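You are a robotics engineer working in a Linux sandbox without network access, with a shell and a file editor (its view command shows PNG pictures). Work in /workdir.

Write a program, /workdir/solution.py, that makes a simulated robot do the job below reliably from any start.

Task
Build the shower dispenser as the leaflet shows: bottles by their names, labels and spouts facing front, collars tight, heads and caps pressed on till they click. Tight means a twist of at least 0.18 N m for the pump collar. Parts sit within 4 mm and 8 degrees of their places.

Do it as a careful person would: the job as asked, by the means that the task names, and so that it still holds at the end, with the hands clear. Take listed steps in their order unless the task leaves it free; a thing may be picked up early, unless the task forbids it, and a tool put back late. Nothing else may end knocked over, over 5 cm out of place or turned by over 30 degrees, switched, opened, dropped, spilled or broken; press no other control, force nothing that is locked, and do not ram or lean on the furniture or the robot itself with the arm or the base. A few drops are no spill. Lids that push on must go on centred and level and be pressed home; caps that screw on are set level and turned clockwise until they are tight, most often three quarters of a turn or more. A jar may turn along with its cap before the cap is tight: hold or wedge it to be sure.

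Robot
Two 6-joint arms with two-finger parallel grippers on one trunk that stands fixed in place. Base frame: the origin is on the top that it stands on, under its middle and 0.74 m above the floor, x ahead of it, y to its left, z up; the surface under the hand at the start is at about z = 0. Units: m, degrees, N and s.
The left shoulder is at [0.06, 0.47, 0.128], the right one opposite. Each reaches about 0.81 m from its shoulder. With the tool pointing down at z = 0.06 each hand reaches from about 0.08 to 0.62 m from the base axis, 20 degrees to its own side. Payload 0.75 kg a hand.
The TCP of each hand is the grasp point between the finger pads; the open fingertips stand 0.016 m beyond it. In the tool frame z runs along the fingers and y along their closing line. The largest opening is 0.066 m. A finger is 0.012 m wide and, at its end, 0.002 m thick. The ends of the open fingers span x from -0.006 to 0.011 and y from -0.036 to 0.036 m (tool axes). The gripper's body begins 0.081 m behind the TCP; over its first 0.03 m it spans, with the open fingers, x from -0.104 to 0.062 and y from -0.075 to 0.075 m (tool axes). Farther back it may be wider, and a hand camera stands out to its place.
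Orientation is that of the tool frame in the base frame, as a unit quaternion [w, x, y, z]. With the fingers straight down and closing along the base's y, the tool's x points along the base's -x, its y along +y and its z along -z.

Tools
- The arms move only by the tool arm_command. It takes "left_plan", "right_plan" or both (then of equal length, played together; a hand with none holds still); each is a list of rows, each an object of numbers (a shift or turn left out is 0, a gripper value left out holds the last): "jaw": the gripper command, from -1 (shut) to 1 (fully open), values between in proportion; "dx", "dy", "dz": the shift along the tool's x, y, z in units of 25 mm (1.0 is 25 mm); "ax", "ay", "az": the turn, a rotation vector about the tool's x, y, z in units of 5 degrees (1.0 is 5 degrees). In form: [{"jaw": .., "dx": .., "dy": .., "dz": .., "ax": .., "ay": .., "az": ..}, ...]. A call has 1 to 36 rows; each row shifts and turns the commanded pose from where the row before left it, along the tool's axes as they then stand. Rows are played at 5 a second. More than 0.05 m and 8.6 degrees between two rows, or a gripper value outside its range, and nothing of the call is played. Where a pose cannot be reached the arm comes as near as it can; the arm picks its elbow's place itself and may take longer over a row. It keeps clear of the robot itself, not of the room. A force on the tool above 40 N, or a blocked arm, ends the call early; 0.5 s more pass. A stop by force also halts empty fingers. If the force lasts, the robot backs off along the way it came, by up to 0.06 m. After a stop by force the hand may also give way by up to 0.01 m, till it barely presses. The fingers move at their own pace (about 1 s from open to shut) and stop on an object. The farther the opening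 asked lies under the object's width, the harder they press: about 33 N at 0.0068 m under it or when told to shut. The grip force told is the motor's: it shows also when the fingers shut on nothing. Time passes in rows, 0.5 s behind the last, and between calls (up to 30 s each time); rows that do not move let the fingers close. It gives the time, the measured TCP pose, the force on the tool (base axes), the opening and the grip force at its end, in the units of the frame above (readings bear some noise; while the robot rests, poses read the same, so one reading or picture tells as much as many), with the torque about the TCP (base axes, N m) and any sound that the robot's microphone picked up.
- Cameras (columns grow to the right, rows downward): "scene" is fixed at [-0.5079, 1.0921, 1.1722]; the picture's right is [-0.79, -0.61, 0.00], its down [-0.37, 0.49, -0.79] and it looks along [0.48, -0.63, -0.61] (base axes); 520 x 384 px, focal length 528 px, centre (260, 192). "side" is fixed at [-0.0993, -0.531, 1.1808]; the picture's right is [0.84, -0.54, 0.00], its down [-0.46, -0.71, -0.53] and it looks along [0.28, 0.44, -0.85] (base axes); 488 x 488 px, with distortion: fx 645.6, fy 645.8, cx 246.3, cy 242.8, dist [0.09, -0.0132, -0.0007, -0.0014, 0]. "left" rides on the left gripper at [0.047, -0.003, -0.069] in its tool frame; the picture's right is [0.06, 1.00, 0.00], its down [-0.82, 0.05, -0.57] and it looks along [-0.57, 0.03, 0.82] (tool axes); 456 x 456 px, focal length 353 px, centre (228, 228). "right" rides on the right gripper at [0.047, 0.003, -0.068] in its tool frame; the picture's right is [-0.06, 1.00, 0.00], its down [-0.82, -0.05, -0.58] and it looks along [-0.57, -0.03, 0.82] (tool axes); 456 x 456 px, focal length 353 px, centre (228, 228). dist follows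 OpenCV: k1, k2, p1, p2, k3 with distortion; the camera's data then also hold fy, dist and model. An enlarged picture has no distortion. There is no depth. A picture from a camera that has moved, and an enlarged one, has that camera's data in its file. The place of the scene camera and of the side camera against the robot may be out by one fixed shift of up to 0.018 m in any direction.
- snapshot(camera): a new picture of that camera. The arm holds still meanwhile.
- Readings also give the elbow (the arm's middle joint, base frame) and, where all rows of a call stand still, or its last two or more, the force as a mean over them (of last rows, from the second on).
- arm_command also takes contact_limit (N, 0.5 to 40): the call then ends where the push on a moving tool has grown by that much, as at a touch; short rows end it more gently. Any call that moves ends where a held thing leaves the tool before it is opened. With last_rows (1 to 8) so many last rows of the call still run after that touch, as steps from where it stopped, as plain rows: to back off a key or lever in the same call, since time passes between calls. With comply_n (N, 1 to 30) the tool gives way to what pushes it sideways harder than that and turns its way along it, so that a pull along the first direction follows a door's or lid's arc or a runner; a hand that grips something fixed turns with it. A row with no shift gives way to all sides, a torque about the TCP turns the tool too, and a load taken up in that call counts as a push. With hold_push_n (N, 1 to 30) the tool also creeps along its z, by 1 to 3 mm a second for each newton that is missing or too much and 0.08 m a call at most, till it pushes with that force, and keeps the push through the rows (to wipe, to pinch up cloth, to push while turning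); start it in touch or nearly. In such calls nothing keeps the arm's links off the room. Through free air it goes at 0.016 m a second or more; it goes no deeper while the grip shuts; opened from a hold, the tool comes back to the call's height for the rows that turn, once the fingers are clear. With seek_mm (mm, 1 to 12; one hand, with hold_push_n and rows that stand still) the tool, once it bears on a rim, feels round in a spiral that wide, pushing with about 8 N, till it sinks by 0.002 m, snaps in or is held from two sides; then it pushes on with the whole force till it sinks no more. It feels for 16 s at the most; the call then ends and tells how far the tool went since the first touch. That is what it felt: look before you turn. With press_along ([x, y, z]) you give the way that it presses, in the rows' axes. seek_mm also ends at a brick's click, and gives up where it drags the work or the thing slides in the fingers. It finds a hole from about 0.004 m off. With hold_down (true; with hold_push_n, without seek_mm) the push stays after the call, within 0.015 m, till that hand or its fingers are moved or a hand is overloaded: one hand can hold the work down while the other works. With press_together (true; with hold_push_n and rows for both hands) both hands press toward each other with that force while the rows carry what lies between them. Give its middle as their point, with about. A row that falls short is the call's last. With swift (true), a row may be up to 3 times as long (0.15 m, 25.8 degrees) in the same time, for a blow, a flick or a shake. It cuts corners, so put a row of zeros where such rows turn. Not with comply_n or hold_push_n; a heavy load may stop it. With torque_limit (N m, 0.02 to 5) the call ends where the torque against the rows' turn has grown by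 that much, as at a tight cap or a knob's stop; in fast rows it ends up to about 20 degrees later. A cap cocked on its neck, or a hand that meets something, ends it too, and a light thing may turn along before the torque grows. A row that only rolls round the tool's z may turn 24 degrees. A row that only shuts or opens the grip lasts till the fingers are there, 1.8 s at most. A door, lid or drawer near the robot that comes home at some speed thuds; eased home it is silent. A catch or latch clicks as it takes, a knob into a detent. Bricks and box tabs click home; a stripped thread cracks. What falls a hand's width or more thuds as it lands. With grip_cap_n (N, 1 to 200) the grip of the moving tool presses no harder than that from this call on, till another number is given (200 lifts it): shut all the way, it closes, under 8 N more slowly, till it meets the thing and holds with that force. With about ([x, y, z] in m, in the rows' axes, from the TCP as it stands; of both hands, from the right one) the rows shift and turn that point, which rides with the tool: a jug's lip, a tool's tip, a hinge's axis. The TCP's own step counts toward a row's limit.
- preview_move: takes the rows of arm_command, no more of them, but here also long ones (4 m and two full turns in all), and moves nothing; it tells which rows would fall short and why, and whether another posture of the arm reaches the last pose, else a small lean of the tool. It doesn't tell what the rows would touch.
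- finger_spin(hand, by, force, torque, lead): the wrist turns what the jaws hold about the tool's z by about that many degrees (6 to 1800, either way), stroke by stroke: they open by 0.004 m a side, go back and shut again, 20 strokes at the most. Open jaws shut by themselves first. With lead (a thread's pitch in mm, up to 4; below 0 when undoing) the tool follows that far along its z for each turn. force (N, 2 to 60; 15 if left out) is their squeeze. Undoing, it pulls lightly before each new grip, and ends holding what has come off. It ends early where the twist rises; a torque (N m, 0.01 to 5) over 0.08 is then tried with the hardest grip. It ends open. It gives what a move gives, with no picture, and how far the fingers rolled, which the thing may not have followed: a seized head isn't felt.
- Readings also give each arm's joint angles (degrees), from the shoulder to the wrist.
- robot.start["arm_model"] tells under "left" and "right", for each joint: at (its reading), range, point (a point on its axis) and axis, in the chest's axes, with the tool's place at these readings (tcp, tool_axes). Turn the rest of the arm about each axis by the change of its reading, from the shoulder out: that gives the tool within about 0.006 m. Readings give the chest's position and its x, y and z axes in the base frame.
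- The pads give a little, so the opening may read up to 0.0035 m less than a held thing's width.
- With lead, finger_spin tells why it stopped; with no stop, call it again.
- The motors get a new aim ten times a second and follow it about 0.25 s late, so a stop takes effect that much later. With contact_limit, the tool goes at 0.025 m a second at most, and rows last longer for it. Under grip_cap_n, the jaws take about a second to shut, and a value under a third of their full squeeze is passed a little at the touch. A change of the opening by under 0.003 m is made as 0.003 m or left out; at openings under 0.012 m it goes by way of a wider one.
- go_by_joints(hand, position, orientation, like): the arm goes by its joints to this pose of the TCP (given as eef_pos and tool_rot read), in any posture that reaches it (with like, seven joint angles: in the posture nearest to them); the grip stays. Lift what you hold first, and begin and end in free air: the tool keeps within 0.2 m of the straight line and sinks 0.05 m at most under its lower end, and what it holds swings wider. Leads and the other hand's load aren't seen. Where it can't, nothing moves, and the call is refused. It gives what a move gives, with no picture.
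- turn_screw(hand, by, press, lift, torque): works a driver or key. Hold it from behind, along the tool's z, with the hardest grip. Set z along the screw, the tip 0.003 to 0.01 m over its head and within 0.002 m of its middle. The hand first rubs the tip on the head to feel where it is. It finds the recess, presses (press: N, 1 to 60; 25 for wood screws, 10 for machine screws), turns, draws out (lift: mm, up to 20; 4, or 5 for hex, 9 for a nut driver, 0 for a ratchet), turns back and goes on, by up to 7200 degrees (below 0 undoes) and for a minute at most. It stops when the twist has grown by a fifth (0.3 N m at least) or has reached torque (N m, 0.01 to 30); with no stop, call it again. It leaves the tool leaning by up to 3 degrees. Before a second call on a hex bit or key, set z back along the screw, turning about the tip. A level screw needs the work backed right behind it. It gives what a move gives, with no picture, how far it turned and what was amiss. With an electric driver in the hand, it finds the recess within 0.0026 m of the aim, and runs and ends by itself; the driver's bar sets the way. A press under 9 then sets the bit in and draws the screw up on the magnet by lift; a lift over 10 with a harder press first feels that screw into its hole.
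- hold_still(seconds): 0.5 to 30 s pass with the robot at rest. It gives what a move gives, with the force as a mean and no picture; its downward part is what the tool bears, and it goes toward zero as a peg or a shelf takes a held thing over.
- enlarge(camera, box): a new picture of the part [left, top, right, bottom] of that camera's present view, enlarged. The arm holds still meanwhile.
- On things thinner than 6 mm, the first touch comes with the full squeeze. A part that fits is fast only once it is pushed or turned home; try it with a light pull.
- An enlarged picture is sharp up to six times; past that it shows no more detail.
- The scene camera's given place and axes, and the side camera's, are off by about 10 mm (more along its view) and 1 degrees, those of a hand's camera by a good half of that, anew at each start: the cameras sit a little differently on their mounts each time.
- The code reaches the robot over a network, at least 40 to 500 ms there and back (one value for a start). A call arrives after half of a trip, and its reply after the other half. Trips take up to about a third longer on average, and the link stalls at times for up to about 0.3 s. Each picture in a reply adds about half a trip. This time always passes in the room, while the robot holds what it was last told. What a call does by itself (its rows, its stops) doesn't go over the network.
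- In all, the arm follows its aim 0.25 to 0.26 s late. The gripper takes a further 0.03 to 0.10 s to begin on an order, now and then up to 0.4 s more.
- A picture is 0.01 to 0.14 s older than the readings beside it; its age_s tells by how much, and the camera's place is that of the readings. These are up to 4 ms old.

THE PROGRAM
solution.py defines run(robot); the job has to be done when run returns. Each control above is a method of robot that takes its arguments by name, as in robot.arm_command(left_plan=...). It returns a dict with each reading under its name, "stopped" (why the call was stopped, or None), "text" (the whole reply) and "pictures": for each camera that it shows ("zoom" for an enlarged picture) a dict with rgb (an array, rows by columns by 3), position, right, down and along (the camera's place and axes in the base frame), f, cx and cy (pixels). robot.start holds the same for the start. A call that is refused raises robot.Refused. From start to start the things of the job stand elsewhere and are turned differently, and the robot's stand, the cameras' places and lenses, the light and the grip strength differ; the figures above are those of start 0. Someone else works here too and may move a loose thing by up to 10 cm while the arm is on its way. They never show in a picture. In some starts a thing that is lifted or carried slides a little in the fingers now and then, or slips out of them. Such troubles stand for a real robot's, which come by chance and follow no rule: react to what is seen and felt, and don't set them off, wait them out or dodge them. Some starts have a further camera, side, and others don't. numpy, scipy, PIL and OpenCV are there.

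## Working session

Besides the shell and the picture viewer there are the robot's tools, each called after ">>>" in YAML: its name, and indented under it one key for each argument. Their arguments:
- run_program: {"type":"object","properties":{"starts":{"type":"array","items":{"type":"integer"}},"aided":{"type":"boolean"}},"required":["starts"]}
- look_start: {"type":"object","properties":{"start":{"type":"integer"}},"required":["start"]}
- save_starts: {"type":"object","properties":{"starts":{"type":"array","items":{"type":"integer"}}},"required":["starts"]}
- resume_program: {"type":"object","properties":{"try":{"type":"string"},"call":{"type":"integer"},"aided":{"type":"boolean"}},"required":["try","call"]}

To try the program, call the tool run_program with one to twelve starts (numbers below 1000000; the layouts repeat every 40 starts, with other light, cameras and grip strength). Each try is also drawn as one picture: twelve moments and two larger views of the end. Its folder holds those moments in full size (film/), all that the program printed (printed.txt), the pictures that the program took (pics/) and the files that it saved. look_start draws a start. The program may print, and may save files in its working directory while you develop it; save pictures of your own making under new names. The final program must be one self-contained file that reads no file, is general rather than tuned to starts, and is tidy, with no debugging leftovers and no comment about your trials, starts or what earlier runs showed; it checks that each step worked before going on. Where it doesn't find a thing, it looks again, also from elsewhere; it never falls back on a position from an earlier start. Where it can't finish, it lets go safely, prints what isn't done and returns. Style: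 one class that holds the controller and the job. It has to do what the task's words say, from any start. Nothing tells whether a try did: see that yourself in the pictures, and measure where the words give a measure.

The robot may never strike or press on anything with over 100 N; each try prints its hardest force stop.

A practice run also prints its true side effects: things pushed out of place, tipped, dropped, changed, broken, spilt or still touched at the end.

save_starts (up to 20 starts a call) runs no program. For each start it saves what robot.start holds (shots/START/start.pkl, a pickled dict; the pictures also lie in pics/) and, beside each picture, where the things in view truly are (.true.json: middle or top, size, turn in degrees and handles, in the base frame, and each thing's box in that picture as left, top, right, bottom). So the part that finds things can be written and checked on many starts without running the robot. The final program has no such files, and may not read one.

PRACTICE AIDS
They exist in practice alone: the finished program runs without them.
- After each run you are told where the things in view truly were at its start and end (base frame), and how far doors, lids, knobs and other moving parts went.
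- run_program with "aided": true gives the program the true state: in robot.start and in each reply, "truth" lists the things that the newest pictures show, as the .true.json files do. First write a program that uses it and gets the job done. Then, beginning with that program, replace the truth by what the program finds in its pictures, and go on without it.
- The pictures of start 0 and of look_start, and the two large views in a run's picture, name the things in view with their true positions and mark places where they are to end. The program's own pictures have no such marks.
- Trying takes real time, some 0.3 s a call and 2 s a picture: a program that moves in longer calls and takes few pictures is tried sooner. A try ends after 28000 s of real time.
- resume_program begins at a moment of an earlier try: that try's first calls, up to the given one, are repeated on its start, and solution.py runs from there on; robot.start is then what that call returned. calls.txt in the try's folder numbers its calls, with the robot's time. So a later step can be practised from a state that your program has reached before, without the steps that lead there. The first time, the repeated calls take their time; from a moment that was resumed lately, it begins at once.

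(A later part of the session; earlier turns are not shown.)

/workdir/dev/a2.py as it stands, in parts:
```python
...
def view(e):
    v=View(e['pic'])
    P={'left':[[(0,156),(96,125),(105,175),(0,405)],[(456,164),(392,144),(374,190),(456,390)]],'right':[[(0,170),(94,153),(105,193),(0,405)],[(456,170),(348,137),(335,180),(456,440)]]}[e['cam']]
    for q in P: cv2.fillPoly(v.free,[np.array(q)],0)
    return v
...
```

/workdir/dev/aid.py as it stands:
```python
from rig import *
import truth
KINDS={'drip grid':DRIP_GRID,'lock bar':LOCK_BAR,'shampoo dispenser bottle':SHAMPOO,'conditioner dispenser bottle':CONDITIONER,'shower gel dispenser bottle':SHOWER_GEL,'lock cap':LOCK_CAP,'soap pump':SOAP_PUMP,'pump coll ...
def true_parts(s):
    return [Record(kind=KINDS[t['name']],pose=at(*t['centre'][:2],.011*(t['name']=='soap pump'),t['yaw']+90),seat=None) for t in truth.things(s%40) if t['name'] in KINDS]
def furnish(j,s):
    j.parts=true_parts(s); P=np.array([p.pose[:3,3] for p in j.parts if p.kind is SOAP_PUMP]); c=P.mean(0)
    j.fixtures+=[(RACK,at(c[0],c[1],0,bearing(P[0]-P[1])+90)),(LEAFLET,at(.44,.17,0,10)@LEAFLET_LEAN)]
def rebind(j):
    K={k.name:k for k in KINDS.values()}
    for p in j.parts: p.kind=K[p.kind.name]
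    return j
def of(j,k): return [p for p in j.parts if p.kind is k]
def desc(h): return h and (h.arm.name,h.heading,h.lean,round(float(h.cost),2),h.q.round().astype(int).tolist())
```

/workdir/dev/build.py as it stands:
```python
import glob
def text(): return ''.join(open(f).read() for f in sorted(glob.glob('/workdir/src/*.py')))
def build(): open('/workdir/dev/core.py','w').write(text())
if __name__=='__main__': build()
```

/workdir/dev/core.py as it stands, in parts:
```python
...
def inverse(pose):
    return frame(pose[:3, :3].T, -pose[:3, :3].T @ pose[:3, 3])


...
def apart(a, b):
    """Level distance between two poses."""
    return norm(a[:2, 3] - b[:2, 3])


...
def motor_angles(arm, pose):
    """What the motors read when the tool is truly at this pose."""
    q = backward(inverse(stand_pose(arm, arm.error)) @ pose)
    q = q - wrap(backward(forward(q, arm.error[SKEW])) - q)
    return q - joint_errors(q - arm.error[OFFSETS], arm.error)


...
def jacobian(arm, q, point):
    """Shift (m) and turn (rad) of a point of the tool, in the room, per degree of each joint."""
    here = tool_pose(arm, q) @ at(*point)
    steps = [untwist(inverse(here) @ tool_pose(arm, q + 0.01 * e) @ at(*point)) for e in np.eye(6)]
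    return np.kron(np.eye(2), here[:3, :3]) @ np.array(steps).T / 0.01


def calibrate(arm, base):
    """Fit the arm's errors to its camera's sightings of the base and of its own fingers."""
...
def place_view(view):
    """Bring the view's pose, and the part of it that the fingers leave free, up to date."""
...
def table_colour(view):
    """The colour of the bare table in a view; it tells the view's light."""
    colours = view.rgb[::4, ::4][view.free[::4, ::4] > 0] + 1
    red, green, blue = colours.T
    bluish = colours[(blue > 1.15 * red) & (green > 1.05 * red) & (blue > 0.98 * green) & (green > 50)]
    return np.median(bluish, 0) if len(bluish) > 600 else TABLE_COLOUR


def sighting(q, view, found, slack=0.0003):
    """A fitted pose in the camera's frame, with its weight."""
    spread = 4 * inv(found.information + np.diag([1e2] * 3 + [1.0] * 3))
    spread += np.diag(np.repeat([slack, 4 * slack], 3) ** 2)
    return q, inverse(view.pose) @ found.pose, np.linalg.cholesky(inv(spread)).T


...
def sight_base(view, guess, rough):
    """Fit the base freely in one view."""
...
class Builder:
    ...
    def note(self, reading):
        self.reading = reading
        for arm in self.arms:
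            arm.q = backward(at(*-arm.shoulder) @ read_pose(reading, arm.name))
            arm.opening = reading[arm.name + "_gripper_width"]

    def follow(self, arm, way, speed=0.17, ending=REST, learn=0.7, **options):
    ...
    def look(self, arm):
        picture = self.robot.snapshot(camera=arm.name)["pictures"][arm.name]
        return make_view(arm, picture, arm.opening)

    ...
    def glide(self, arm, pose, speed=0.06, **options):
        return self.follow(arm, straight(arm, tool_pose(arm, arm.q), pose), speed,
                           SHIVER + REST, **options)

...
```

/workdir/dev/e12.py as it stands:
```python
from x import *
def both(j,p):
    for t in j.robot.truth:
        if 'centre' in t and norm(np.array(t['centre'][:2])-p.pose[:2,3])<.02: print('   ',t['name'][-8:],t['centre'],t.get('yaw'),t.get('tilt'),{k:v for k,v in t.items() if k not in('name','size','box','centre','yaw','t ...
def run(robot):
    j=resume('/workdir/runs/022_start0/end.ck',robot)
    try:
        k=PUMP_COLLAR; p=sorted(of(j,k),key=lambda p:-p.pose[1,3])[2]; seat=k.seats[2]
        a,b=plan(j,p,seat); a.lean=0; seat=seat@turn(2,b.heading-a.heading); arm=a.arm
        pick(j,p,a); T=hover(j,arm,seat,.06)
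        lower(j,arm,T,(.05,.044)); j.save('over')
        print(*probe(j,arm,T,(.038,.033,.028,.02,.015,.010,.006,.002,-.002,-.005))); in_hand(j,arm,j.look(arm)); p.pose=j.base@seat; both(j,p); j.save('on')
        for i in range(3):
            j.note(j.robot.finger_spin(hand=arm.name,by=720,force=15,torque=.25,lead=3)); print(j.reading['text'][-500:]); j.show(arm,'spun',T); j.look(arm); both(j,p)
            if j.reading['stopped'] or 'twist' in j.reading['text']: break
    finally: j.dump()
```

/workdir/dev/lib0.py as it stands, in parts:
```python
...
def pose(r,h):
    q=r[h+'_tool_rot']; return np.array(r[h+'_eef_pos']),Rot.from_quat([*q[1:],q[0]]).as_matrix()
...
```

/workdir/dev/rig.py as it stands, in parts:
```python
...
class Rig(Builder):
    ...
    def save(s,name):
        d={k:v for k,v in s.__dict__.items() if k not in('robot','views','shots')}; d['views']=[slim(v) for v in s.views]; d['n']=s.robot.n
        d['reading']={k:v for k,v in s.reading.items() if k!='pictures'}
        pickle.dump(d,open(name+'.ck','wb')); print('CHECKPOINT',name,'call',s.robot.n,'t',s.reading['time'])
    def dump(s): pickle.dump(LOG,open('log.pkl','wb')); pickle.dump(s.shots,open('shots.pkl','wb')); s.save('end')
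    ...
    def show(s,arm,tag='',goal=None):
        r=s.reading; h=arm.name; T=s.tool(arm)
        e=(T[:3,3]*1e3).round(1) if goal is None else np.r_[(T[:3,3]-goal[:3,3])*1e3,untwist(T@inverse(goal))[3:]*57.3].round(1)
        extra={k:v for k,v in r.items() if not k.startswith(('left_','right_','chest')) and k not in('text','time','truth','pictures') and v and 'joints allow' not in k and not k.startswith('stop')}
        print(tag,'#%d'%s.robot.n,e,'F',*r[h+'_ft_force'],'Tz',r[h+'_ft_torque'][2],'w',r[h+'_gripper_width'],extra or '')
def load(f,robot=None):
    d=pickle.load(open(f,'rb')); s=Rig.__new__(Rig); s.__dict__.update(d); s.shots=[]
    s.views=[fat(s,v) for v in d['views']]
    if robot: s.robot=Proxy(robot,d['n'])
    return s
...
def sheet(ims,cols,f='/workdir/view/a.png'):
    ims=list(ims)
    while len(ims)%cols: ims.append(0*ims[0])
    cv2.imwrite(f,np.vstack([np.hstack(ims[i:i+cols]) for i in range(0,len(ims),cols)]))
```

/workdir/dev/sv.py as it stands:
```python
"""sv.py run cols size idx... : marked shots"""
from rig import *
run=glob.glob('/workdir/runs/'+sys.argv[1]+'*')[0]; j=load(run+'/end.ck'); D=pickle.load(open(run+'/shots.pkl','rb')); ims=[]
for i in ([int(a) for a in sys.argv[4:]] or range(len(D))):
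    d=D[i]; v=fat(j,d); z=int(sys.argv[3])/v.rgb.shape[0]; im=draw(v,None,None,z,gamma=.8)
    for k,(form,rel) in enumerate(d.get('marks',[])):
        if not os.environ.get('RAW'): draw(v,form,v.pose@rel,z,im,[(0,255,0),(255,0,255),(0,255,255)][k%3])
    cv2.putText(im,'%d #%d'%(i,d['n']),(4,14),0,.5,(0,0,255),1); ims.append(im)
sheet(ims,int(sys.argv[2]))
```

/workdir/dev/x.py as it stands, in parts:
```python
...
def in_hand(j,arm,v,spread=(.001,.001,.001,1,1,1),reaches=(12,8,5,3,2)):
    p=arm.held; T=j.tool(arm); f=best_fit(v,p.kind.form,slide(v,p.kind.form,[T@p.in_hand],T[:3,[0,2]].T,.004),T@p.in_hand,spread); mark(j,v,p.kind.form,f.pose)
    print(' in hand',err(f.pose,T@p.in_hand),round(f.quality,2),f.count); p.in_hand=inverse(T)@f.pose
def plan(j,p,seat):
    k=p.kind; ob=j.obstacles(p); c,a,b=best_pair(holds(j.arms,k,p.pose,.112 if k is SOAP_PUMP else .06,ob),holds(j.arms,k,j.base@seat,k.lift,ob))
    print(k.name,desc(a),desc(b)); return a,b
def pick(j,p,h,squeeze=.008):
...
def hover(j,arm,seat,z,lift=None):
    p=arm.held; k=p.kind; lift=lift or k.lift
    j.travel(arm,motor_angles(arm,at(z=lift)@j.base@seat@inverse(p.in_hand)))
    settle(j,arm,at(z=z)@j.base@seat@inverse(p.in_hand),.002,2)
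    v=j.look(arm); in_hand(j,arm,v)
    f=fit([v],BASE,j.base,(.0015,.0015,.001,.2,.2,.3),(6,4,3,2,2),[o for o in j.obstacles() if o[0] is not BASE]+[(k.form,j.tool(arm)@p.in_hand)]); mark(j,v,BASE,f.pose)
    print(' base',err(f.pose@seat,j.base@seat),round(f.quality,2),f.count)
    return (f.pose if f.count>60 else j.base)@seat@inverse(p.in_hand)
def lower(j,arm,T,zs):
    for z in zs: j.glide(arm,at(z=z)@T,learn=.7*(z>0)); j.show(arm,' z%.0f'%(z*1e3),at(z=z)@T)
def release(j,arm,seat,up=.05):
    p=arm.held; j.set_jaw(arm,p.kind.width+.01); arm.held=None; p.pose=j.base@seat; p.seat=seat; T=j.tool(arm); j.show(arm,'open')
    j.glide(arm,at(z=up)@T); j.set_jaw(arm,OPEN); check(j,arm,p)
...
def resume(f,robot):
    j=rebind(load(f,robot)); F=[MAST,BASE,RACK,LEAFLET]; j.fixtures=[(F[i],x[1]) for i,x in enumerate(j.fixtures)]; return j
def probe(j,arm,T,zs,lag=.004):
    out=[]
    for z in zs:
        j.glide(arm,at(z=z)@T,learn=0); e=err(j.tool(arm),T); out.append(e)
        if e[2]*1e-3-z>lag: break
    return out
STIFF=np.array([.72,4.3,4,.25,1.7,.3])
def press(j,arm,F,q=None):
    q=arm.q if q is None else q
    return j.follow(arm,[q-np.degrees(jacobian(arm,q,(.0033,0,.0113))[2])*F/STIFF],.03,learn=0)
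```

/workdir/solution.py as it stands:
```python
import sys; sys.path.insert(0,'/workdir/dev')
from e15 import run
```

```bash
cd /workdir
cat > dev/e15.py <<'E'
from e12 import *
def run(robot):
    j=resume('/workdir/runs/024_start0/tight.ck',robot); j.robot.n=589; arm=j.arms[1]; j.note(robot.start)
    L=[l for l in pickle.load(open('/workdir/runs/024_start0/log.pkl','rb')) if l['call']==572][0]; arm.command=L['c']+[0,0,0,0,0,25+20]
    try:
        c=sorted(of(j,PUMP_COLLAR),key=lambda p:-p.pose[1,3]); c=min(c,key=lambda p:apart(p.pose,j.base@PUMP_COLLAR.seats[2])); arm.held=c
        release(j,arm,PUMP_COLLAR.seats[2],.06); j.save('free')
        k=PUMP_HEAD; p=sorted(of(j,k),key=lambda p:-p.pose[1,3])[1]; seat=k.seats[2]
        a,b=plan(j,p,seat); arm=a.arm
        pick(j,p,a); T=hover(j,arm,seat,.03)
        lower(j,arm,T,(.02,.014)); j.save('over')
        print(*probe(j,arm,T,(.010,.007,.004,.001,-.002,-.005))); in_hand(j,arm,j.look(arm)); p.pose=j.base@seat; both(j,p)
        for F in(8,12,16,20,24):
            press(j,arm,F); j.show(arm,'press %d'%F,T); j.look(arm); both(j,p)
        j.follow(arm,[arm.q],learn=0); in_hand(j,arm,j.look(arm))
        release(j,arm,seat,.05); both(j,p)
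    finally: j.dump()
E
sed -i 's/e14/e15/' solution.py
```

```text
(no output)
```

>>> resume_program:
  try: "026_start0"
  call: 589
  aided: true

```text
start 0: the program ran to its end; ended at 1093 s after 44 calls; force stops 0; side effects: none; picture: runs/027_start0/film.png
truly, at the start (base frame, m): lock bar middle [0.311, 0.341, 0.004], turned -95.0 degrees; drip grid middle [0.186, 0.314, 0.007], turned -82.0 degrees; shampoo dispenser bottle middle [0.391, 0.299, 0.056], turned 84.0 degrees; soap pump middle [0.478, -0.16, 0.074], turned -100.0 degrees; conditioner dispenser bottle middle [0.422, 0.369, 0.056], turned 12.0 degrees; soap pump middle [0.469, -0.21, 0.074], turned -100.0 degrees; shower gel dispenser bottle middle [0.393, 0.166, 0.056], turned -171.0 degrees; soap pump middle [0.46, -0.259, 0.074], turned -100.0 degrees; pump collar middle [0.313, -0.155, 0.008], turned -59.0 degrees; pump head middle [0.244, -0.125, 0.009], turned -80.0 degrees; pump collar middle [0.376, -0.187, 0.008], turned -70.0 degrees; pump head middle [0.107, -0.215, 0.009], turned -121.0 degrees; pump collar middle [0.336, -0.307, 0.008], turned -54.0 degrees; pump head middle [0.203, -0.206, 0.009], turned -59.0 degrees; lock cap middle [0.147, 0.095, 0.008], turned -50.0 degrees; lock cap middle [0.157, -0.034, 0.008], turned -61.0 degrees
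truly, at the end (base frame, m): lock bar middle [0.299, 0.049, 0.115], turned 90.0 degrees; drip grid middle [0.243, 0.05, 0.029], turned -91.0 degrees; shampoo dispenser bottle middle [0.3, 0.122, 0.078], turned -91.0 degrees; soap pump middle [0.3, 0.123, 0.1], turned -47.0 degrees; conditioner dispenser bottle middle [0.3, 0.049, 0.078], turned -90.0 degrees; soap pump middle [0.3, 0.049, 0.1], turned -76.0 degrees; shower gel dispenser bottle middle [0.299, -0.023, 0.078], turned -91.0 degrees; soap pump middle [0.298, -0.023, 0.1], turned -52.0 degrees; pump collar middle [0.313, -0.155, 0.008], turned -59.0 degrees; pump head middle [0.244, -0.125, 0.009], turned -80.0 degrees; pump collar middle [0.376, -0.187, 0.008], turned -70.0 degrees; pump head middle [0.107, -0.215, 0.009], turned -121.0 degrees; pump collar middle [0.299, -0.023, 0.131], turned 9.0 degrees; pump head middle [0.283, -0.022, 0.162], turned -92.0 degrees; lock cap middle [0.3, 0.162, 0.127], turned 45.0 degrees; lock cap middle [0.299, -0.064, 0.127], turned 149.0 degrees
0.66 60
    r bottle [0.299, -0.023, 0.078] -92.0 0 {'foot_top_z': [0.022, 0.134]}
    oap pump [0.299, -0.022, 0.1] -54.0 0 {'foot_top_z': [0.037, 0.163]}
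    p collar [0.299, -0.023, 0.131] 7.0 0 {'foot_top_z': [0.123, 0.139]}
    ump head [0.284, -0.022, 0.168] -91.0 3 {'foot_top_z': [0.158, 0.178]}
press 8 #618 [-1.1  0.1  2.9  0.7  0.3 -0.4] F 1.4 0.7 8.3 Tz 0.01 w 0.0198 
    r bottle [0.299, -0.023, 0.078] -92.0 0 {'foot_top_z': [0.022, 0.134]}
    oap pump [0.298, -0.022, 0.1] -54.0 0 {'foot_top_z': [0.037, 0.163]}
    p collar [0.298, -0.023, 0.131] 7.0 0 {'foot_top_z': [0.123, 0.139]}
    ump head [0.283, -0.022, 0.168] -91.0 2 {'foot_top_z': [0.158, 0.178]}
press 12 #620 [-2.4 -0.4  2.8  0.8  0.9 -0.6] F 0.8 -2.5 10.5 Tz -0.01 w 0.0198 
    r bottle [0.298, -0.023, 0.078] -92.0 1 {'foot_top_z': [0.022, 0.135]}
    oap pump [0.297, -0.023, 0.1] -54.0 1 {'foot_top_z': [0.037, 0.164]}
    p collar [0.297, -0.023, 0.131] 7.0 1 {'foot_top_z': [0.123, 0.14]}
press 16 #622 [-3.5 -0.8  2.1  0.9  1.8 -1. ] F 4.3 5.6 18.3 Tz -0.01 w 0.0198 
    r bottle [0.297, -0.023, 0.078] -92.0 1 {'foot_top_z': [0.022, 0.135]}
    oap pump [0.297, -0.023, 0.1] -54.0 2 {'foot_top_z': [0.037, 0.164]}
    p collar [0.296, -0.023, 0.131] 7.0 2 {'foot_top_z': [0.123, 0.14]}
press 20 #624 [-4.  -1.2  1.1  1.3  2.5 -1.4] F 5.9 8.8 23.8 Tz 0.05 w 0.0198 
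    r bottle [0.297, -0.023, 0.079] -92.0 2 {'foot_top_z': [0.022, 0.135]}
    oap pump [0.296, -0.023, 0.101] -53.0 2 {'foot_top_z': [0.037, 0.164]}
    p collar [0.295, -0.023, 0.132] 8.0 2 {'foot_top_z': [0.123, 0.14]}
  HEARD snap #626
press 24 #626 [-4.1 -2.5 -2.4  1.3  3.2 -1.9] F 8.1 10.5 21.6 Tz -0.02 w 0.0198 {'heard': 'snap'}
    r bottle [0.297, -0.024, 0.079] -91.0 2 {'foot_top_z': [0.022, 0.136]}
    oap pump [0.296, -0.024, 0.101] -53.0 2 {'foot_top_z': [0.037, 0.164]}
    p collar [0.295, -0.024, 0.132] 8.0 2 {'foot_top_z': [0.123, 0.14]}
 in hand [-0.1  0.   0.2  0.7 -0.4  0.9] 0.66 60
open #630 [297.4 -25.3 174.8] F 2.0 2.2 2.0 Tz -0.01 w 0.031 
 placed [-1.  -0.3 -3.3  0.8  0.  -1.9] 0.6 89
 TRUE {'centre': [0.283, -0.022, 0.162], 'yaw': -92.0, 'tilt': 1, 'foot_top_z': [0.153, 0.172]}
    r bottle [0.299, -0.023, 0.078] -91.0 0 {'foot_top_z': [0.022, 0.134]}
    oap pump [0.298, -0.023, 0.1] -52.0 0 {'foot_top_z': [0.037, 0.163]}
    p collar [0.299, -0.023, 0.131] 9.0 0 {'foot_top_z': [0.123, 0.139]}
    ump head [0.283, -0.022, 0.162] -92.0 1 {'foot_top_z': [0.153, 0.172]}
CHECKPOINT end call 633 t 1093.1
```

```bash
cd /workdir; head -40 runs/027_start0/printed.txt | cut -c1-260
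```

```text
open #590 [303.1 -21.7 144.5] F -3.4 -7.7 -2.7 Tz 0.0 w 0.0416 
 placed [-0.3 -0.3 -0.4 -0.1  0.1  0. ] 0.74 35
 TRUE {'centre': [0.299, -0.023, 0.131], 'yaw': 7.0, 'tilt': 0, 'foot_top_z': [0.123, 0.139]}
CHECKPOINT free call 593 t 1036.7
pump head ('right', 300, 10, 0.13, [59, 0, 136, 3, 37, 2]) ('right', 300, 10, 0.13, [62, 25, 65, -3, 83, 35])
hover #594 [-0.9 -5.3 -0.6  0.2  0.1 -0.1] F -0.4 1.8 4.4 Tz 0.03 w 0.0657 
 seen [14.2  6.5  2.1  0.   0.   1.6] 0.4 85
 down #598 [-1.5 -2.3 -1.9 -0.1  0.2 -0.3] F -2.4 -2.5 1.3 Tz 0.02 w 0.0366 
 down #599 [-0.4 -0.5  0.5  0.1 -0.2  0.2] F -0.8 -1.8 3.1 Tz 0.02 w 0.0366 
 settle #600 [ 0.1  0.4  0.7 -0.1  0.1  0.2] F -1.0 0.5 3.2 Tz 0.01 w 0.0366 
shut #601 [ 0.   0.2  0.5 -0.2  0.1 -0.3] F 0.1 0.0 6.6 Tz 0.06 w 0.0198 
 in hand [ 0.8  1.5 -2.   0.1  0.6  0.8] 0.62 58
 up #603 [-0.4 -1.5 -1.8 -0.3  0.  -0.3] F 0.0 -0.8 -5.9 Tz -0.04 w 0.0198 
 up #604 [-0.4 -0.4 -1.7 -0.3  0.1 -0.2] F -0.4 0.3 -4.9 Tz 0.01 w 0.0198 
 in hand [-0.4  0.3  0.2  0.4 -0.1  0.1] 0.57 58
 settle #607 [-0.2  1.7 -1.3 -0.2  0.1  0.3] F 4.6 9.4 1.0 Tz -0.02 w 0.0198 
 settle #608 [ 0.5  0.1 -1.3 -0.2  0.1  0.1] F 6.9 13.3 4.0 Tz 0.02 w 0.0198 
 in hand [ 0.2  0.3 -0.7  0.9  1.7 -0.1] 0.64 60
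 base [-0.6 -0.5 -0.1  0.  -0.  -0.2] 1.0 26
 z20 #610 [ 1.  -0.3  0.   0.2 -0.   0.1] F 4.9 9.3 2.0 Tz -0.02 w 0.0198 
 z14 #611 [ 0.  -0.9 -2.9 -0.2 -0.1 -0.1] F -0.6 -2.5 -0.3 Tz 0.0 w 0.0198 
CHECKPOINT over call 611 t 1066.5
[ 0.  -0.2 10.8 -0.1 -0.1 -0.1] [-0.2 -0.1  7.1 -0.2 -0.   0.3] [-0.4  1.   5.4  0.2 -0.   0.2] [-0.2  0.9  3.6  0.1 -0.1 -0. ] [-0.5  0.1  3.4  0.5 -0.2 -0.1]
 in hand [-0.2 -0.   0.4  0.5  0.5  0.2] 0.66 60
    r bottle [0.299, -0.023, 0.078] -92.0 0 {'foot_top_z': [0.022, 0.134]}
    oap pump [0.299, -0.022, 0.1] -54.0 0 {'foot_top_z': [0.037, 0.163]}
    p collar [0.299, -0.023, 0.131] 7.0 0 {'foot_top_z': [0.123, 0.139]}
    ump head [0.284, -0.022, 0.168] -91.0 3 {'foot_top_z': [0.158, 0.178]}
press 8 #618 [-1.1  0.1  2.9  0.7  0.3 -0.4] F 1.4 0.7 8.3 Tz 0.01 w 0.0198 
    r bottle [0.299, -0.023, 0.078] -92.0 0 {'foot_top_z': [0.022, 0.134]}
    oap pump [0.298, -0.022, 0.1] -54.0 0 {'foot_top_z': [0.037, 0.163]}
    p collar [0.298, -0.023, 0.131] 7.0 0 {'foot_top_z': [0.123, 0.139]}
    ump head [0.283, -0.022, 0.168] -91.0 2 {'foot_top_z': [0.158, 0.178]}
press 12 #620 [-2.4 -0.4  2.8  0.8  0.9 -0.6] F 0.8 -2.5 10.5 Tz -0.01 w 0.0198 
    r bottle [0.298, -0.023, 0.078] -92.0 1 {'foot_top_z': [0.022, 0.135]}
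    oap pump [0.297, -0.023, 0.1] -54.0 1 {'foot_top_z': [0.037, 0.164]}
    p collar [0.297, -0.023, 0.131] 7.0 1 {'foot_top_z': [0.123, 0.14]}
press 16 #622 [-3.5 -0.8  2.1  0.9  1.8 -1. ] F 4.3 5.6 18.3 Tz -0.01 w 0.0198 
    r bottle [0.297, -0.023, 0.078] -92.0 1 {'foot_top_z': [0.022, 0.135]}
    oap pump [0.297, -0.023, 0.1] -54.0 2 {'foot_top_z': [0.037, 0.164]}
```

```bash
cd /workdir
cat > dev/k1.py <<'E'
from rig import *
j=load('/workdir/runs/027_start0/end.ck'); X=[];Y=[]
for r in('021','022','024','027'):
    L=pickle.load(open(glob.glob('/workdir/runs/'+r+'*')[0]+'/log.pkl','rb')); x=[];y=[]
    for l in L:
        if l['arm']!='right' or (r=='024' and l['call']>528): continue
        arm=j.arms[1]; e=arm.error; arm.error=0*e; J=np.degrees(jacobian(arm,l['q'],(0,0,0))); arm.error=e
        x.append(l['c']-l['q']); y.append(-J.T@np.array(l['F']))
    if len(x)<5: continue
    x=np.array(x);y=np.array(y)
    print(r,len(x))
    for i in range(6):
        p=np.polyfit(y[:,i],x[:,i],1); print('  ',i,'K %.2f'%(1/p[0]),'off %.2f'%p[1],'res deg %.3f'%np.std(x[:,i]-np.polyval(p,y[:,i])),'tau range',y[:,i].min().round(2),y[:,i].max().round(2))
E
cd dev; python k1.py; python sv.py 027 4 400 1 2 4 5 8 10 11 12
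```

```text
021 29
   0 K -27.58 off 0.06 res deg 0.061 tau range -0.52 0.32
   1 K 4.44 off -0.26 res deg 0.939 tau range -2.45 16.13
   2 K 6.08 off 0.14 res deg 0.503 tau range -3.66 13.46
   3 K 1.85 off 0.22 res deg 0.202 tau range -0.46 0.14
   4 K -18.45 off -0.17 res deg 0.245 tau range -2.16 2.4
   5 K 1.11 off 0.24 res deg 0.193 tau range -0.04 0.08
022 83
   0 K 16.67 off 0.06 res deg 0.161 tau range -1.15 0.64
   1 K 3.77 off -0.27 res deg 0.935 tau range -2.91 5.43
   2 K 5.99 off 0.11 res deg 0.298 tau range -4.39 4.02
   3 K 32.84 off -0.05 res deg 0.489 tau range -0.53 0.27
   4 K -13.22 off -0.22 res deg 0.214 tau range -3.4 3.21
   5 K 1.13 off 0.27 res deg 0.316 tau range -0.09 0.08
027 31
   0 K -9.12 off 0.38 res deg 0.147 tau range -0.39 1.07
   1 K 4.47 off -0.27 res deg 0.912 tau range -2.15 11.46
   2 K 6.96 off 1.14 res deg 0.449 tau range -3.95 9.73
   3 K 0.83 off -0.07 res deg 0.148 tau range -0.2 0.77
   4 K 19.01 off -0.86 res deg 0.305 tau range -2.54 2.91
   5 K -0.41 off 0.52 res deg 0.242 tau range -0.04 0.06
```

View /workdir/view/a.png

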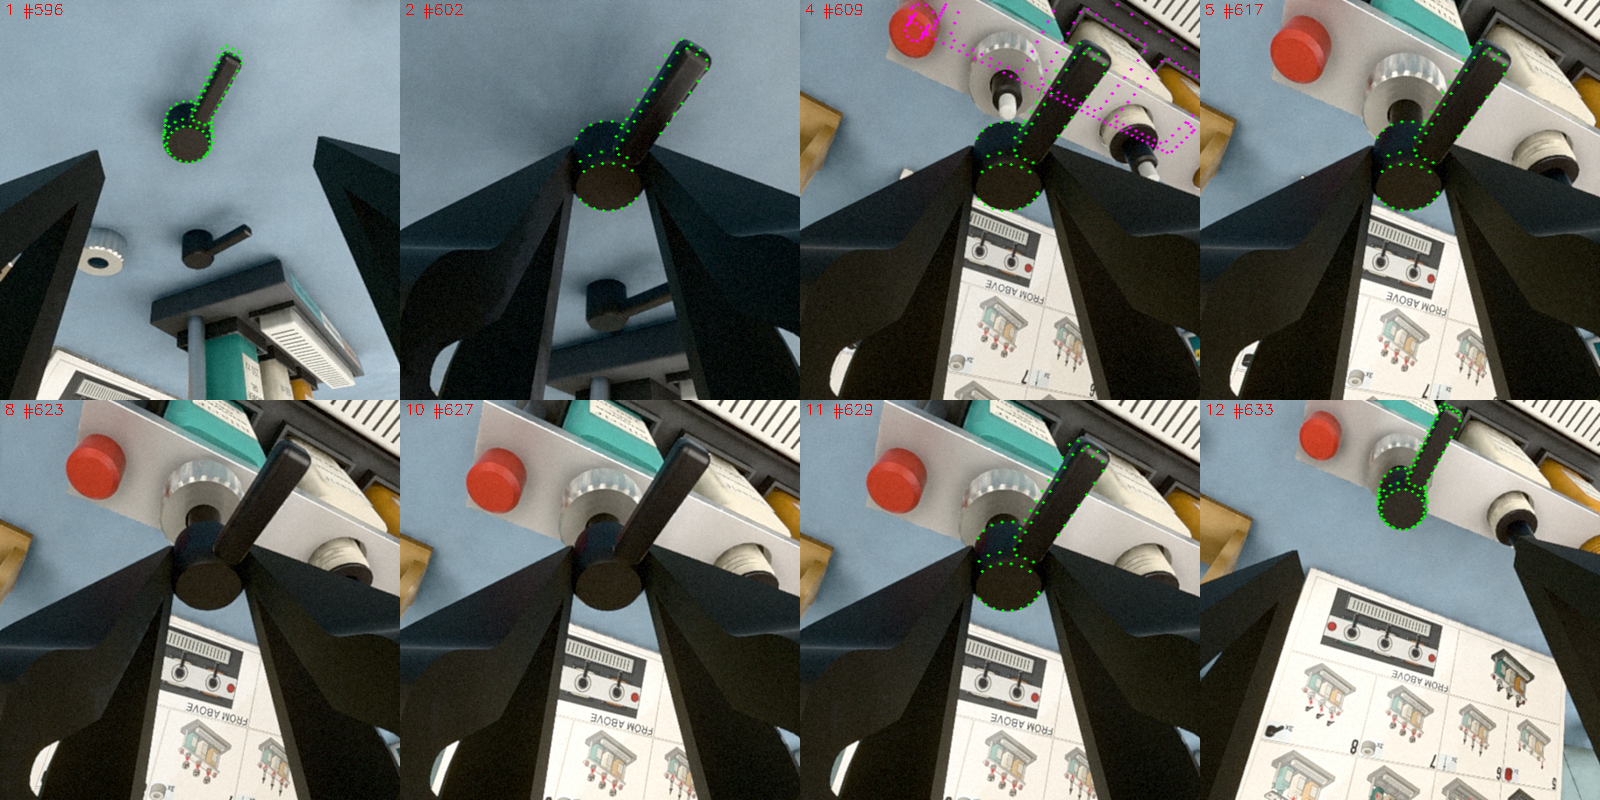

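```bash
cd /workdir; cat > dev/e16.py <<'E'
from e12 import *
def run(robot):
    j=resume('/workdir/runs/027_start0/over.ck',robot); arm=j.arms[1]; p=arm.held
    try:
        seat=at(0,-PITCH,.153); T=at(-.0006,-.0005)@j.base@seat@inverse(p.in_hand); p.pose=j.base@seat
        def down():
            j.glide(arm,at(z=.016)@T);j.glide(arm,at(z=.013)@T); print(*probe(j,arm,T,(.010,.007,.004)))
        down(); q0=motor_angles(arm,at(z=.005)@T); print(np.degrees(jacobian(arm,q0,(.0033,0,.0113))[2]))
        for z in(0,-.004,-.008): j.glide(arm,at(z=z)@T,learn=0); j.show(arm,'A',T); print(arm.q-q0, arm.command-arm.bias-arm.q)
        down()
        for F in(5,10,15): press(j,arm,F,q0); j.show(arm,'B',T); print(arm.q-q0, arm.command-arm.bias-arm.q)
        down()
        STIFF[:]=[.72,4.3,4,1.,1.7,.3]
        for F in(5,10,15,20,25): press(j,arm,F,q0); j.show(arm,'C',T); print(arm.q-q0, arm.command-arm.bias-arm.q)
    finally: j.dump()
E
sed -i 's/e15/e16/' solution.py
```

```text
(no output)
```

>>> resume_program:
  try: "027_start0"
  call: 611
  aided: true

```text
start 0: the program ran to its end; ended at 1114 s after 26 calls; force stops 0; side effects: shower head3 is still touched; picture: runs/028_start0/film.png
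truly, at the start (base frame, m): lock bar middle [0.311, 0.341, 0.004], turned -95.0 degrees; drip grid middle [0.186, 0.314, 0.007], turned -82.0 degrees; shampoo dispenser bottle middle [0.391, 0.299, 0.056], turned 84.0 degrees; soap pump middle [0.478, -0.16, 0.074], turned -100.0 degrees; conditioner dispenser bottle middle [0.422, 0.369, 0.056], turned 12.0 degrees; soap pump middle [0.469, -0.21, 0.074], turned -100.0 degrees; shower gel dispenser bottle middle [0.393, 0.166, 0.056], turned -171.0 degrees; soap pump middle [0.46, -0.259, 0.074], turned -100.0 degrees; pump collar middle [0.313, -0.155, 0.008], turned -59.0 degrees; pump head middle [0.244, -0.125, 0.009], turned -80.0 degrees; pump collar middle [0.376, -0.187, 0.008], turned -70.0 degrees; pump head middle [0.107, -0.215, 0.009], turned -121.0 degrees; pump collar middle [0.336, -0.307, 0.008], turned -54.0 degrees; pump head middle [0.203, -0.206, 0.009], turned -59.0 degrees; lock cap middle [0.147, 0.095, 0.008], turned -50.0 degrees; lock cap middle [0.157, -0.034, 0.008], turned -61.0 degrees
truly, at the end (base frame, m): lock bar middle [0.299, 0.048, 0.115], turned 90.0 degrees; drip grid middle [0.243, 0.05, 0.029], turned -91.0 degrees; shampoo dispenser bottle middle [0.3, 0.122, 0.078], turned -91.0 degrees; soap pump middle [0.3, 0.122, 0.1], turned -47.0 degrees; conditioner dispenser bottle middle [0.299, 0.049, 0.078], turned -91.0 degrees; soap pump middle [0.3, 0.049, 0.1], turned -76.0 degrees; shower gel dispenser bottle middle [0.298, -0.025, 0.078], turned -90.0 degrees; soap pump middle [0.297, -0.025, 0.1], turned -52.0 degrees; pump collar middle [0.313, -0.155, 0.008], turned -59.0 degrees; pump head middle [0.244, -0.125, 0.009], turned -80.0 degrees; pump collar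 middle [0.376, -0.187, 0.008], turned -70.0 degrees; pump head middle [0.107, -0.215, 0.009], turned -121.0 degrees; pump collar middle [0.297, -0.026, 0.131], turned 9.0 degrees; pump head middle [0.282, -0.026, 0.162], turned -91.0 degrees; lock cap middle [0.3, 0.162, 0.127], turned 45.0 degrees; lock cap middle [0.298, -0.064, 0.127], turned 149.0 degrees
[-0.3  0.6 12.3  0.4 -0.2 -0. ] [-0.8  0.2  8.2  0.   0.  -0.1] [-0.4  0.5  6.9  0.1  0.1 -0.1]
[ 0.0026 -0.5083 -0.3243 -0.0275 -0.0241 -0.0001]
A #617 [ 0.5  1.1  4.9  0.5 -0.3 -0.1] F -0.6 0.7 7.7 Tz 0.01 w 0.0198 
[ 0.0452 -0.1444  0.3046 -0.1175 -0.6916  0.2212] [-0.1191 -0.1393  0.5675  0.1303 -0.3362 -0.0835]
A #618 [ 0.6  0.9  4.2  0.9 -0.6 -0.1] F 3.7 8.2 16.4 Tz 0.01 w 0.0198 
[ 0.0383 -0.5833  1.1961 -0.1735 -1.6219  0.3923] [-0.1154  0.31    0.4235  0.171  -0.1558 -0.1452]
A #619 [ 0.6  1.2  3.9  1.3 -0.9  0.1] F 1.1 2.5 14.2 Tz 0.03 w 0.0198 
[ 0.0957 -0.9626  1.9273 -0.3154 -2.5334  0.3793] [-0.1759  0.7117  0.4205  0.2964  0.0129 -0.0235]
[-0.4  0.2 10.2  0.2 -0.   0.1] [-0.4 -1.   7.5 -0.1  0.  -0.2] [ 0.5  0.8  6.3  0.3 -0.2  0. ]
B #625 [ 0.1 -0.2  6.   0.2 -0.  -0.2] F 1.1 1.3 6.7 Tz 0.02 w 0.0198 
[-0.0162 -0.1426  0.0419  0.0022 -0.0384  0.2259] [-0.0722  0.4503  0.2735  0.5775  0.1894 -0.2236]
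B #626 [-0.2 -0.8  4.3  0.2  0.2 -0.5] F 1.3 4.0 13.3 Tz -0.01 w 0.0198 
[-0.1157 -0.2439  0.5115  0.2499 -0.3424  0.3957] [ 0.009   1.1387  0.2094  0.8795  0.5644 -0.3912]
B #627 [-1.4 -0.4  3.7  0.3  0.6 -0.4] F 4.4 4.7 18.0 Tz 0.05 w 0.0198 
[-0.1058 -0.1814  0.4807  0.5871 -0.2424  0.3892] [ 0.1207  1.6635  0.6458  1.0919  0.5353 -0.3825]
[-0.1 -0.5  9.1  0.2 -0.2  0.1] [ 0.1  0.1  8.8  0.4 -0.2  0. ] [-0.3  0.   5.5  0.2 -0.2  0. ]
C #633 [-0.3  0.2  5.3  0.3 -0.1 -0.1] F 1.5 4.1 7.7 Tz -0.03 w 0.0198 
[ 0.0402 -0.2262  0.3393 -0.0133 -0.4112  0.1972] [-0.1286  0.5339 -0.0239  0.1807  0.5622 -0.1949]
C #634 [-0.3 -1.   4.5  0.2 -0.  -0.2] F 1.3 2.7 12.6 Tz 0.04 w 0.0198 
[-0.0166 -0.3539  0.6678 -0.0008 -0.4514  0.2624] [-0.0902  1.2486  0.0531  0.3056  0.6734 -0.2579]
C #635 [-0.3 -0.7  3.4  0.2  0.1 -0.3] F 5.3 10.8 20.9 Tz -0.03 w 0.0198 
[-0.0342 -0.2294  0.6688  0.0822 -0.5011  0.3609] [-0.091   1.7115  0.4577  0.3601  0.7941 -0.3542]
C #636 [-0.9 -2.4  1.6 -0.2  0.2 -0.4] F 5.1 8.9 20.3 Tz -0.01 w 0.0198 
[-0.0444 -0.3077  1.118   0.0414 -0.4556  0.3926] [-0.0991  2.3774  0.4142  0.5383  0.8195 -0.3837]
  HEARD snap #637
C #637 [-1.1 -3.3 -0.4 -0.4  0.3 -0.4] F 0.7 3.1 19.5 Tz -0.03 w 0.0198 {'heard': 'snap'}
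[-0.0826 -0.401   1.6214  0.0564 -0.7066  0.3828] [-0.0792  3.0584  0.3166  0.6607  1.1415 -0.3716]
CHECKPOINT end call 637 t 1113.5
```

```bash
cd /workdir; head -16 runs/028_start0/printed.txt | cut -c1-260
```

```text
[-0.3  0.6 12.3  0.4 -0.2 -0. ] [-0.8  0.2  8.2  0.   0.  -0.1] [-0.4  0.5  6.9  0.1  0.1 -0.1]
[ 0.0026 -0.5083 -0.3243 -0.0275 -0.0241 -0.0001]
A #617 [ 0.5  1.1  4.9  0.5 -0.3 -0.1] F -0.6 0.7 7.7 Tz 0.01 w 0.0198 
[ 0.0452 -0.1444  0.3046 -0.1175 -0.6916  0.2212] [-0.1191 -0.1393  0.5675  0.1303 -0.3362 -0.0835]
A #618 [ 0.6  0.9  4.2  0.9 -0.6 -0.1] F 3.7 8.2 16.4 Tz 0.01 w 0.0198 
[ 0.0383 -0.5833  1.1961 -0.1735 -1.6219  0.3923] [-0.1154  0.31    0.4235  0.171  -0.1558 -0.1452]
A #619 [ 0.6  1.2  3.9  1.3 -0.9  0.1] F 1.1 2.5 14.2 Tz 0.03 w 0.0198 
[ 0.0957 -0.9626  1.9273 -0.3154 -2.5334  0.3793] [-0.1759  0.7117  0.4205  0.2964  0.0129 -0.0235]
[-0.4  0.2 10.2  0.2 -0.   0.1] [-0.4 -1.   7.5 -0.1  0.  -0.2] [ 0.5  0.8  6.3  0.3 -0.2  0. ]
B #625 [ 0.1 -0.2  6.   0.2 -0.  -0.2] F 1.1 1.3 6.7 Tz 0.02 w 0.0198 
[-0.0162 -0.1426  0.0419  0.0022 -0.0384  0.2259] [-0.0722  0.4503  0.2735  0.5775  0.1894 -0.2236]
B #626 [-0.2 -0.8  4.3  0.2  0.2 -0.5] F 1.3 4.0 13.3 Tz -0.01 w 0.0198 
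[-0.1157 -0.2439  0.5115  0.2499 -0.3424  0.3957] [ 0.009   1.1387  0.2094  0.8795  0.5644 -0.3912]
B #627 [-1.4 -0.4  3.7  0.3  0.6 -0.4] F 4.4 4.7 18.0 Tz 0.05 w 0.0198 
[-0.1058 -0.1814  0.4807  0.5871 -0.2424  0.3892] [ 0.1207  1.6635  0.6458  1.0919  0.5353 -0.3825]
[-0.1 -0.5  9.1  0.2 -0.2  0.1] [ 0.1  0.1  8.8  0.4 -0.2  0. ] [-0.3  0.   5.5  0.2 -0.2  0. ]
```

```bash
cd /workdir
cat dev/truth.py | head -40; cat dev/e4.py; cat > dev/recal.py <<'E'
from aid import *
os.makedirs('/workdir/dev/ck',exist_ok=True)
for f in sorted(glob.glob('/workdir/runs/012_start*/cal.ck')):
    s=int(f.split('start')[1].split('/')[0]); d=pickle.load(open(f,'rb'))
    for a in d['arms']: a.error=np.r_[a.error,np.zeros(21-len(a.error))]; a.held=None; a.parked=True
    pickle.dump(d,open('/tmp/t.ck','wb')); j=load('/tmp/t.ck'); j.base[2,3]=0; j.parts=[]; j.robot=Record(n=63)
    for it in range(2):
      for a in j.arms:
        V=[v for v in j.views if v.arm is a][:12]; F=[sight_base(v,at(z=-.002*(it==0))@j.base,False) for v in V]
        a.sightings[1:]=[sighting(v.q,v,f) for v,f in zip(V,F) if f.quality>.55 and f.count>130]; m=calibrate(a,j.base)
      for v in j.views: place_view(v)
    j.fixtures=[(MAST,np.eye(4)),(BASE,j.base)]; print(s,len(j.views),m.round(1)); j.save('/workdir/dev/ck/%d'%s)
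E
cd dev; python recal.py 2>&1 | grep -v CHECK
```

```text
import json,glob,numpy as np
def things(s):
    out={}
    for f in glob.glob(f'/workdir/shots/{s}/pics/*.true.json'):
        for t in json.load(open(f))['things']:
            if 'size' in t: out[(t['name'],tuple(t['centre']))]=t
    return list(out.values())
if __name__=='__main__':
    import collections
    D=collections.defaultdict(list)
    for s in range(40):
        T=things(s)
        if len(T)!=16: print(s,len(T))
        for t in T: D[t['name']].append(t['centre']+t['size']+[t['yaw'],t['tilt']])
    np.set_printoptions(precision=3,suppress=True,linewidth=200)
    for k,v in D.items():
        v=np.array(v); print(k,len(v),'\n  ',v.min(0),'\n  ',v.max(0))
        if 'bottle' in k or 'bar' in k or 'grid' in k or 'head' in k or k=='soap pump': print('   yaw',np.sort(v[:,6]).astype(int))
    import cv2
    im=np.full((1400,1900,3),255,np.uint8)
    def P(x,y): return (int(1150-y*1700),int(1250-x*1700))
    for g in np.arange(-0.6,0.71,0.1):
        cv2.line(im,P(g,-.6),P(g,.7),(220,220,220)); cv2.line(im,P(-.1,g),P(.7,g),(220,220,220))
        cv2.putText(im,'%.1f'%g,P(-0.05,g),0,.5,(0,0,0)); cv2.putText(im,'%.1f'%g,P(g,.66),0,.5,(0,0,0))
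    col={'lock bar':(128,128,128),'drip grid':(255,0,255),'shampoo dispenser bottle':(0,140,255),'conditioner dispenser bottle':(180,180,0),'shower gel dispenser bottle':(0,160,0),'soap pump':(0,80,120),'pump collar':(255,0,0),'pump head':(0,0,0),'lock cap':(0,0,255)}
    for k,v in D.items():
        for r in v:
            if k in('lock bar','drip grid'):
                a=np.radians(r[6]);d=np.array([np.cos(a),np.sin(a)])*r[3]/2
                cv2.line(im,P(r[0]-d[0],r[1]-d[1]),P(r[0]+d[0],r[1]+d[1]),col[k],1)
            cv2.circle(im,P(r[0],r[1]),6,col.get(k,(0,255,255)),-1)
    cv2.imwrite('view/lay.png',cv2.resize(im,None,fx=.7,fy=.7,interpolation=cv2.INTER_AREA))
from rig import *
def run(robot):
    j=Rig(robot); j.prepare(); j.save('cal'); print(j.base[:3,3],[a.error[STAND] for a in j.arms],[a.error[18:] for a in j.arms])
0 30 [0.8 0.5 0.8 0.7 0.9 0.6 1.  0.5 2.8 1.4]
10 30 [1.7 0.5 0.7 0.6 1.4 0.9 0.8 0.4 1.  1.1]
11 30 [1.4 0.4 0.3 0.3 0.5 0.7 0.6 0.5 0.5 0.9 1. ]
12 30 [1.4 0.3 0.9 0.6 0.5 0.2 0.7 0.8 1.4 0.9]
13 30 [1.1 1.  0.5 0.4 0.5 0.6 0.3 1.2 0.8]
14 30 [1.4 0.7 0.8 0.6 0.6 0.5 0.9 0.6 0.9 1.4 0.8]
15 30 [0.7 0.6 0.8 0.7 1.  0.9 0.4 0.6 1.  2.9 1.1]
3 30 [0.9 0.7 0.9 1.2 0.7 0.6 0.5 0.7 1.9 0.4]
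4 30 [0.6 0.5 0.3 0.9 0.9 0.6 1.  0.6 1.1 0.6]
5 30 [0.7 0.2 0.2 0.3 0.6 0.3 0.8 0.4 0.8 0.8]
6 30 [0.9 1.1 0.5 0.9 0.8 0.9 0.8 1.5 0.8]
9 30 [0.7 0.6 0.5 0.5 0.8 1.  1.  0.7 1.9 1.5]
```

```bash
cd /workdir/dev; cat > d1.py <<'E'
from aid import *
s=int(sys.argv[1]); j=load('ck/%d.ck'%s); ims=[];ms=[]
def cols(view):
    r,g,b=np.moveaxis(np.log((view.rgb+5)/(table_colour(view)+5)),2,0)
    return dict(pale=(r-b>.2)&(r-b<.75)&(g>-.25),wood=(g-b>.45)&(g-b<.9)&(r-g>.3)&(r-g<.7),orange=g-b>.9,teal=r-g<-.4,red=(r-g>.7)&(g-b<.6),dark=(g<-.75)&(abs(r-g)<.6)&(g-b<.45))
C=dict(pale=(255,255,255),wood=(40,90,140),orange=(0,170,255),teal=(160,200,0),red=(0,0,255),dark=(255,0,200))
for v in [j.views[i] for i in (0,1,2,3,4,5,12,13,14,15,16,17,18,19,20,27,28,29)]:
    im=v.pic['rgb'][...,::-1].copy(); m=np.zeros_like(im)+60
    for k,c in cols(v).items(): m[c]=C[k]
    m[v.free==0]=0; ims.append(cv2.resize(np.vstack([im[:330],m[:330]]),None,fx=.55,fy=.55,interpolation=cv2.INTER_AREA))
sheet(ims,6)
E
python d1.py 5
```

```text
(no output)
```

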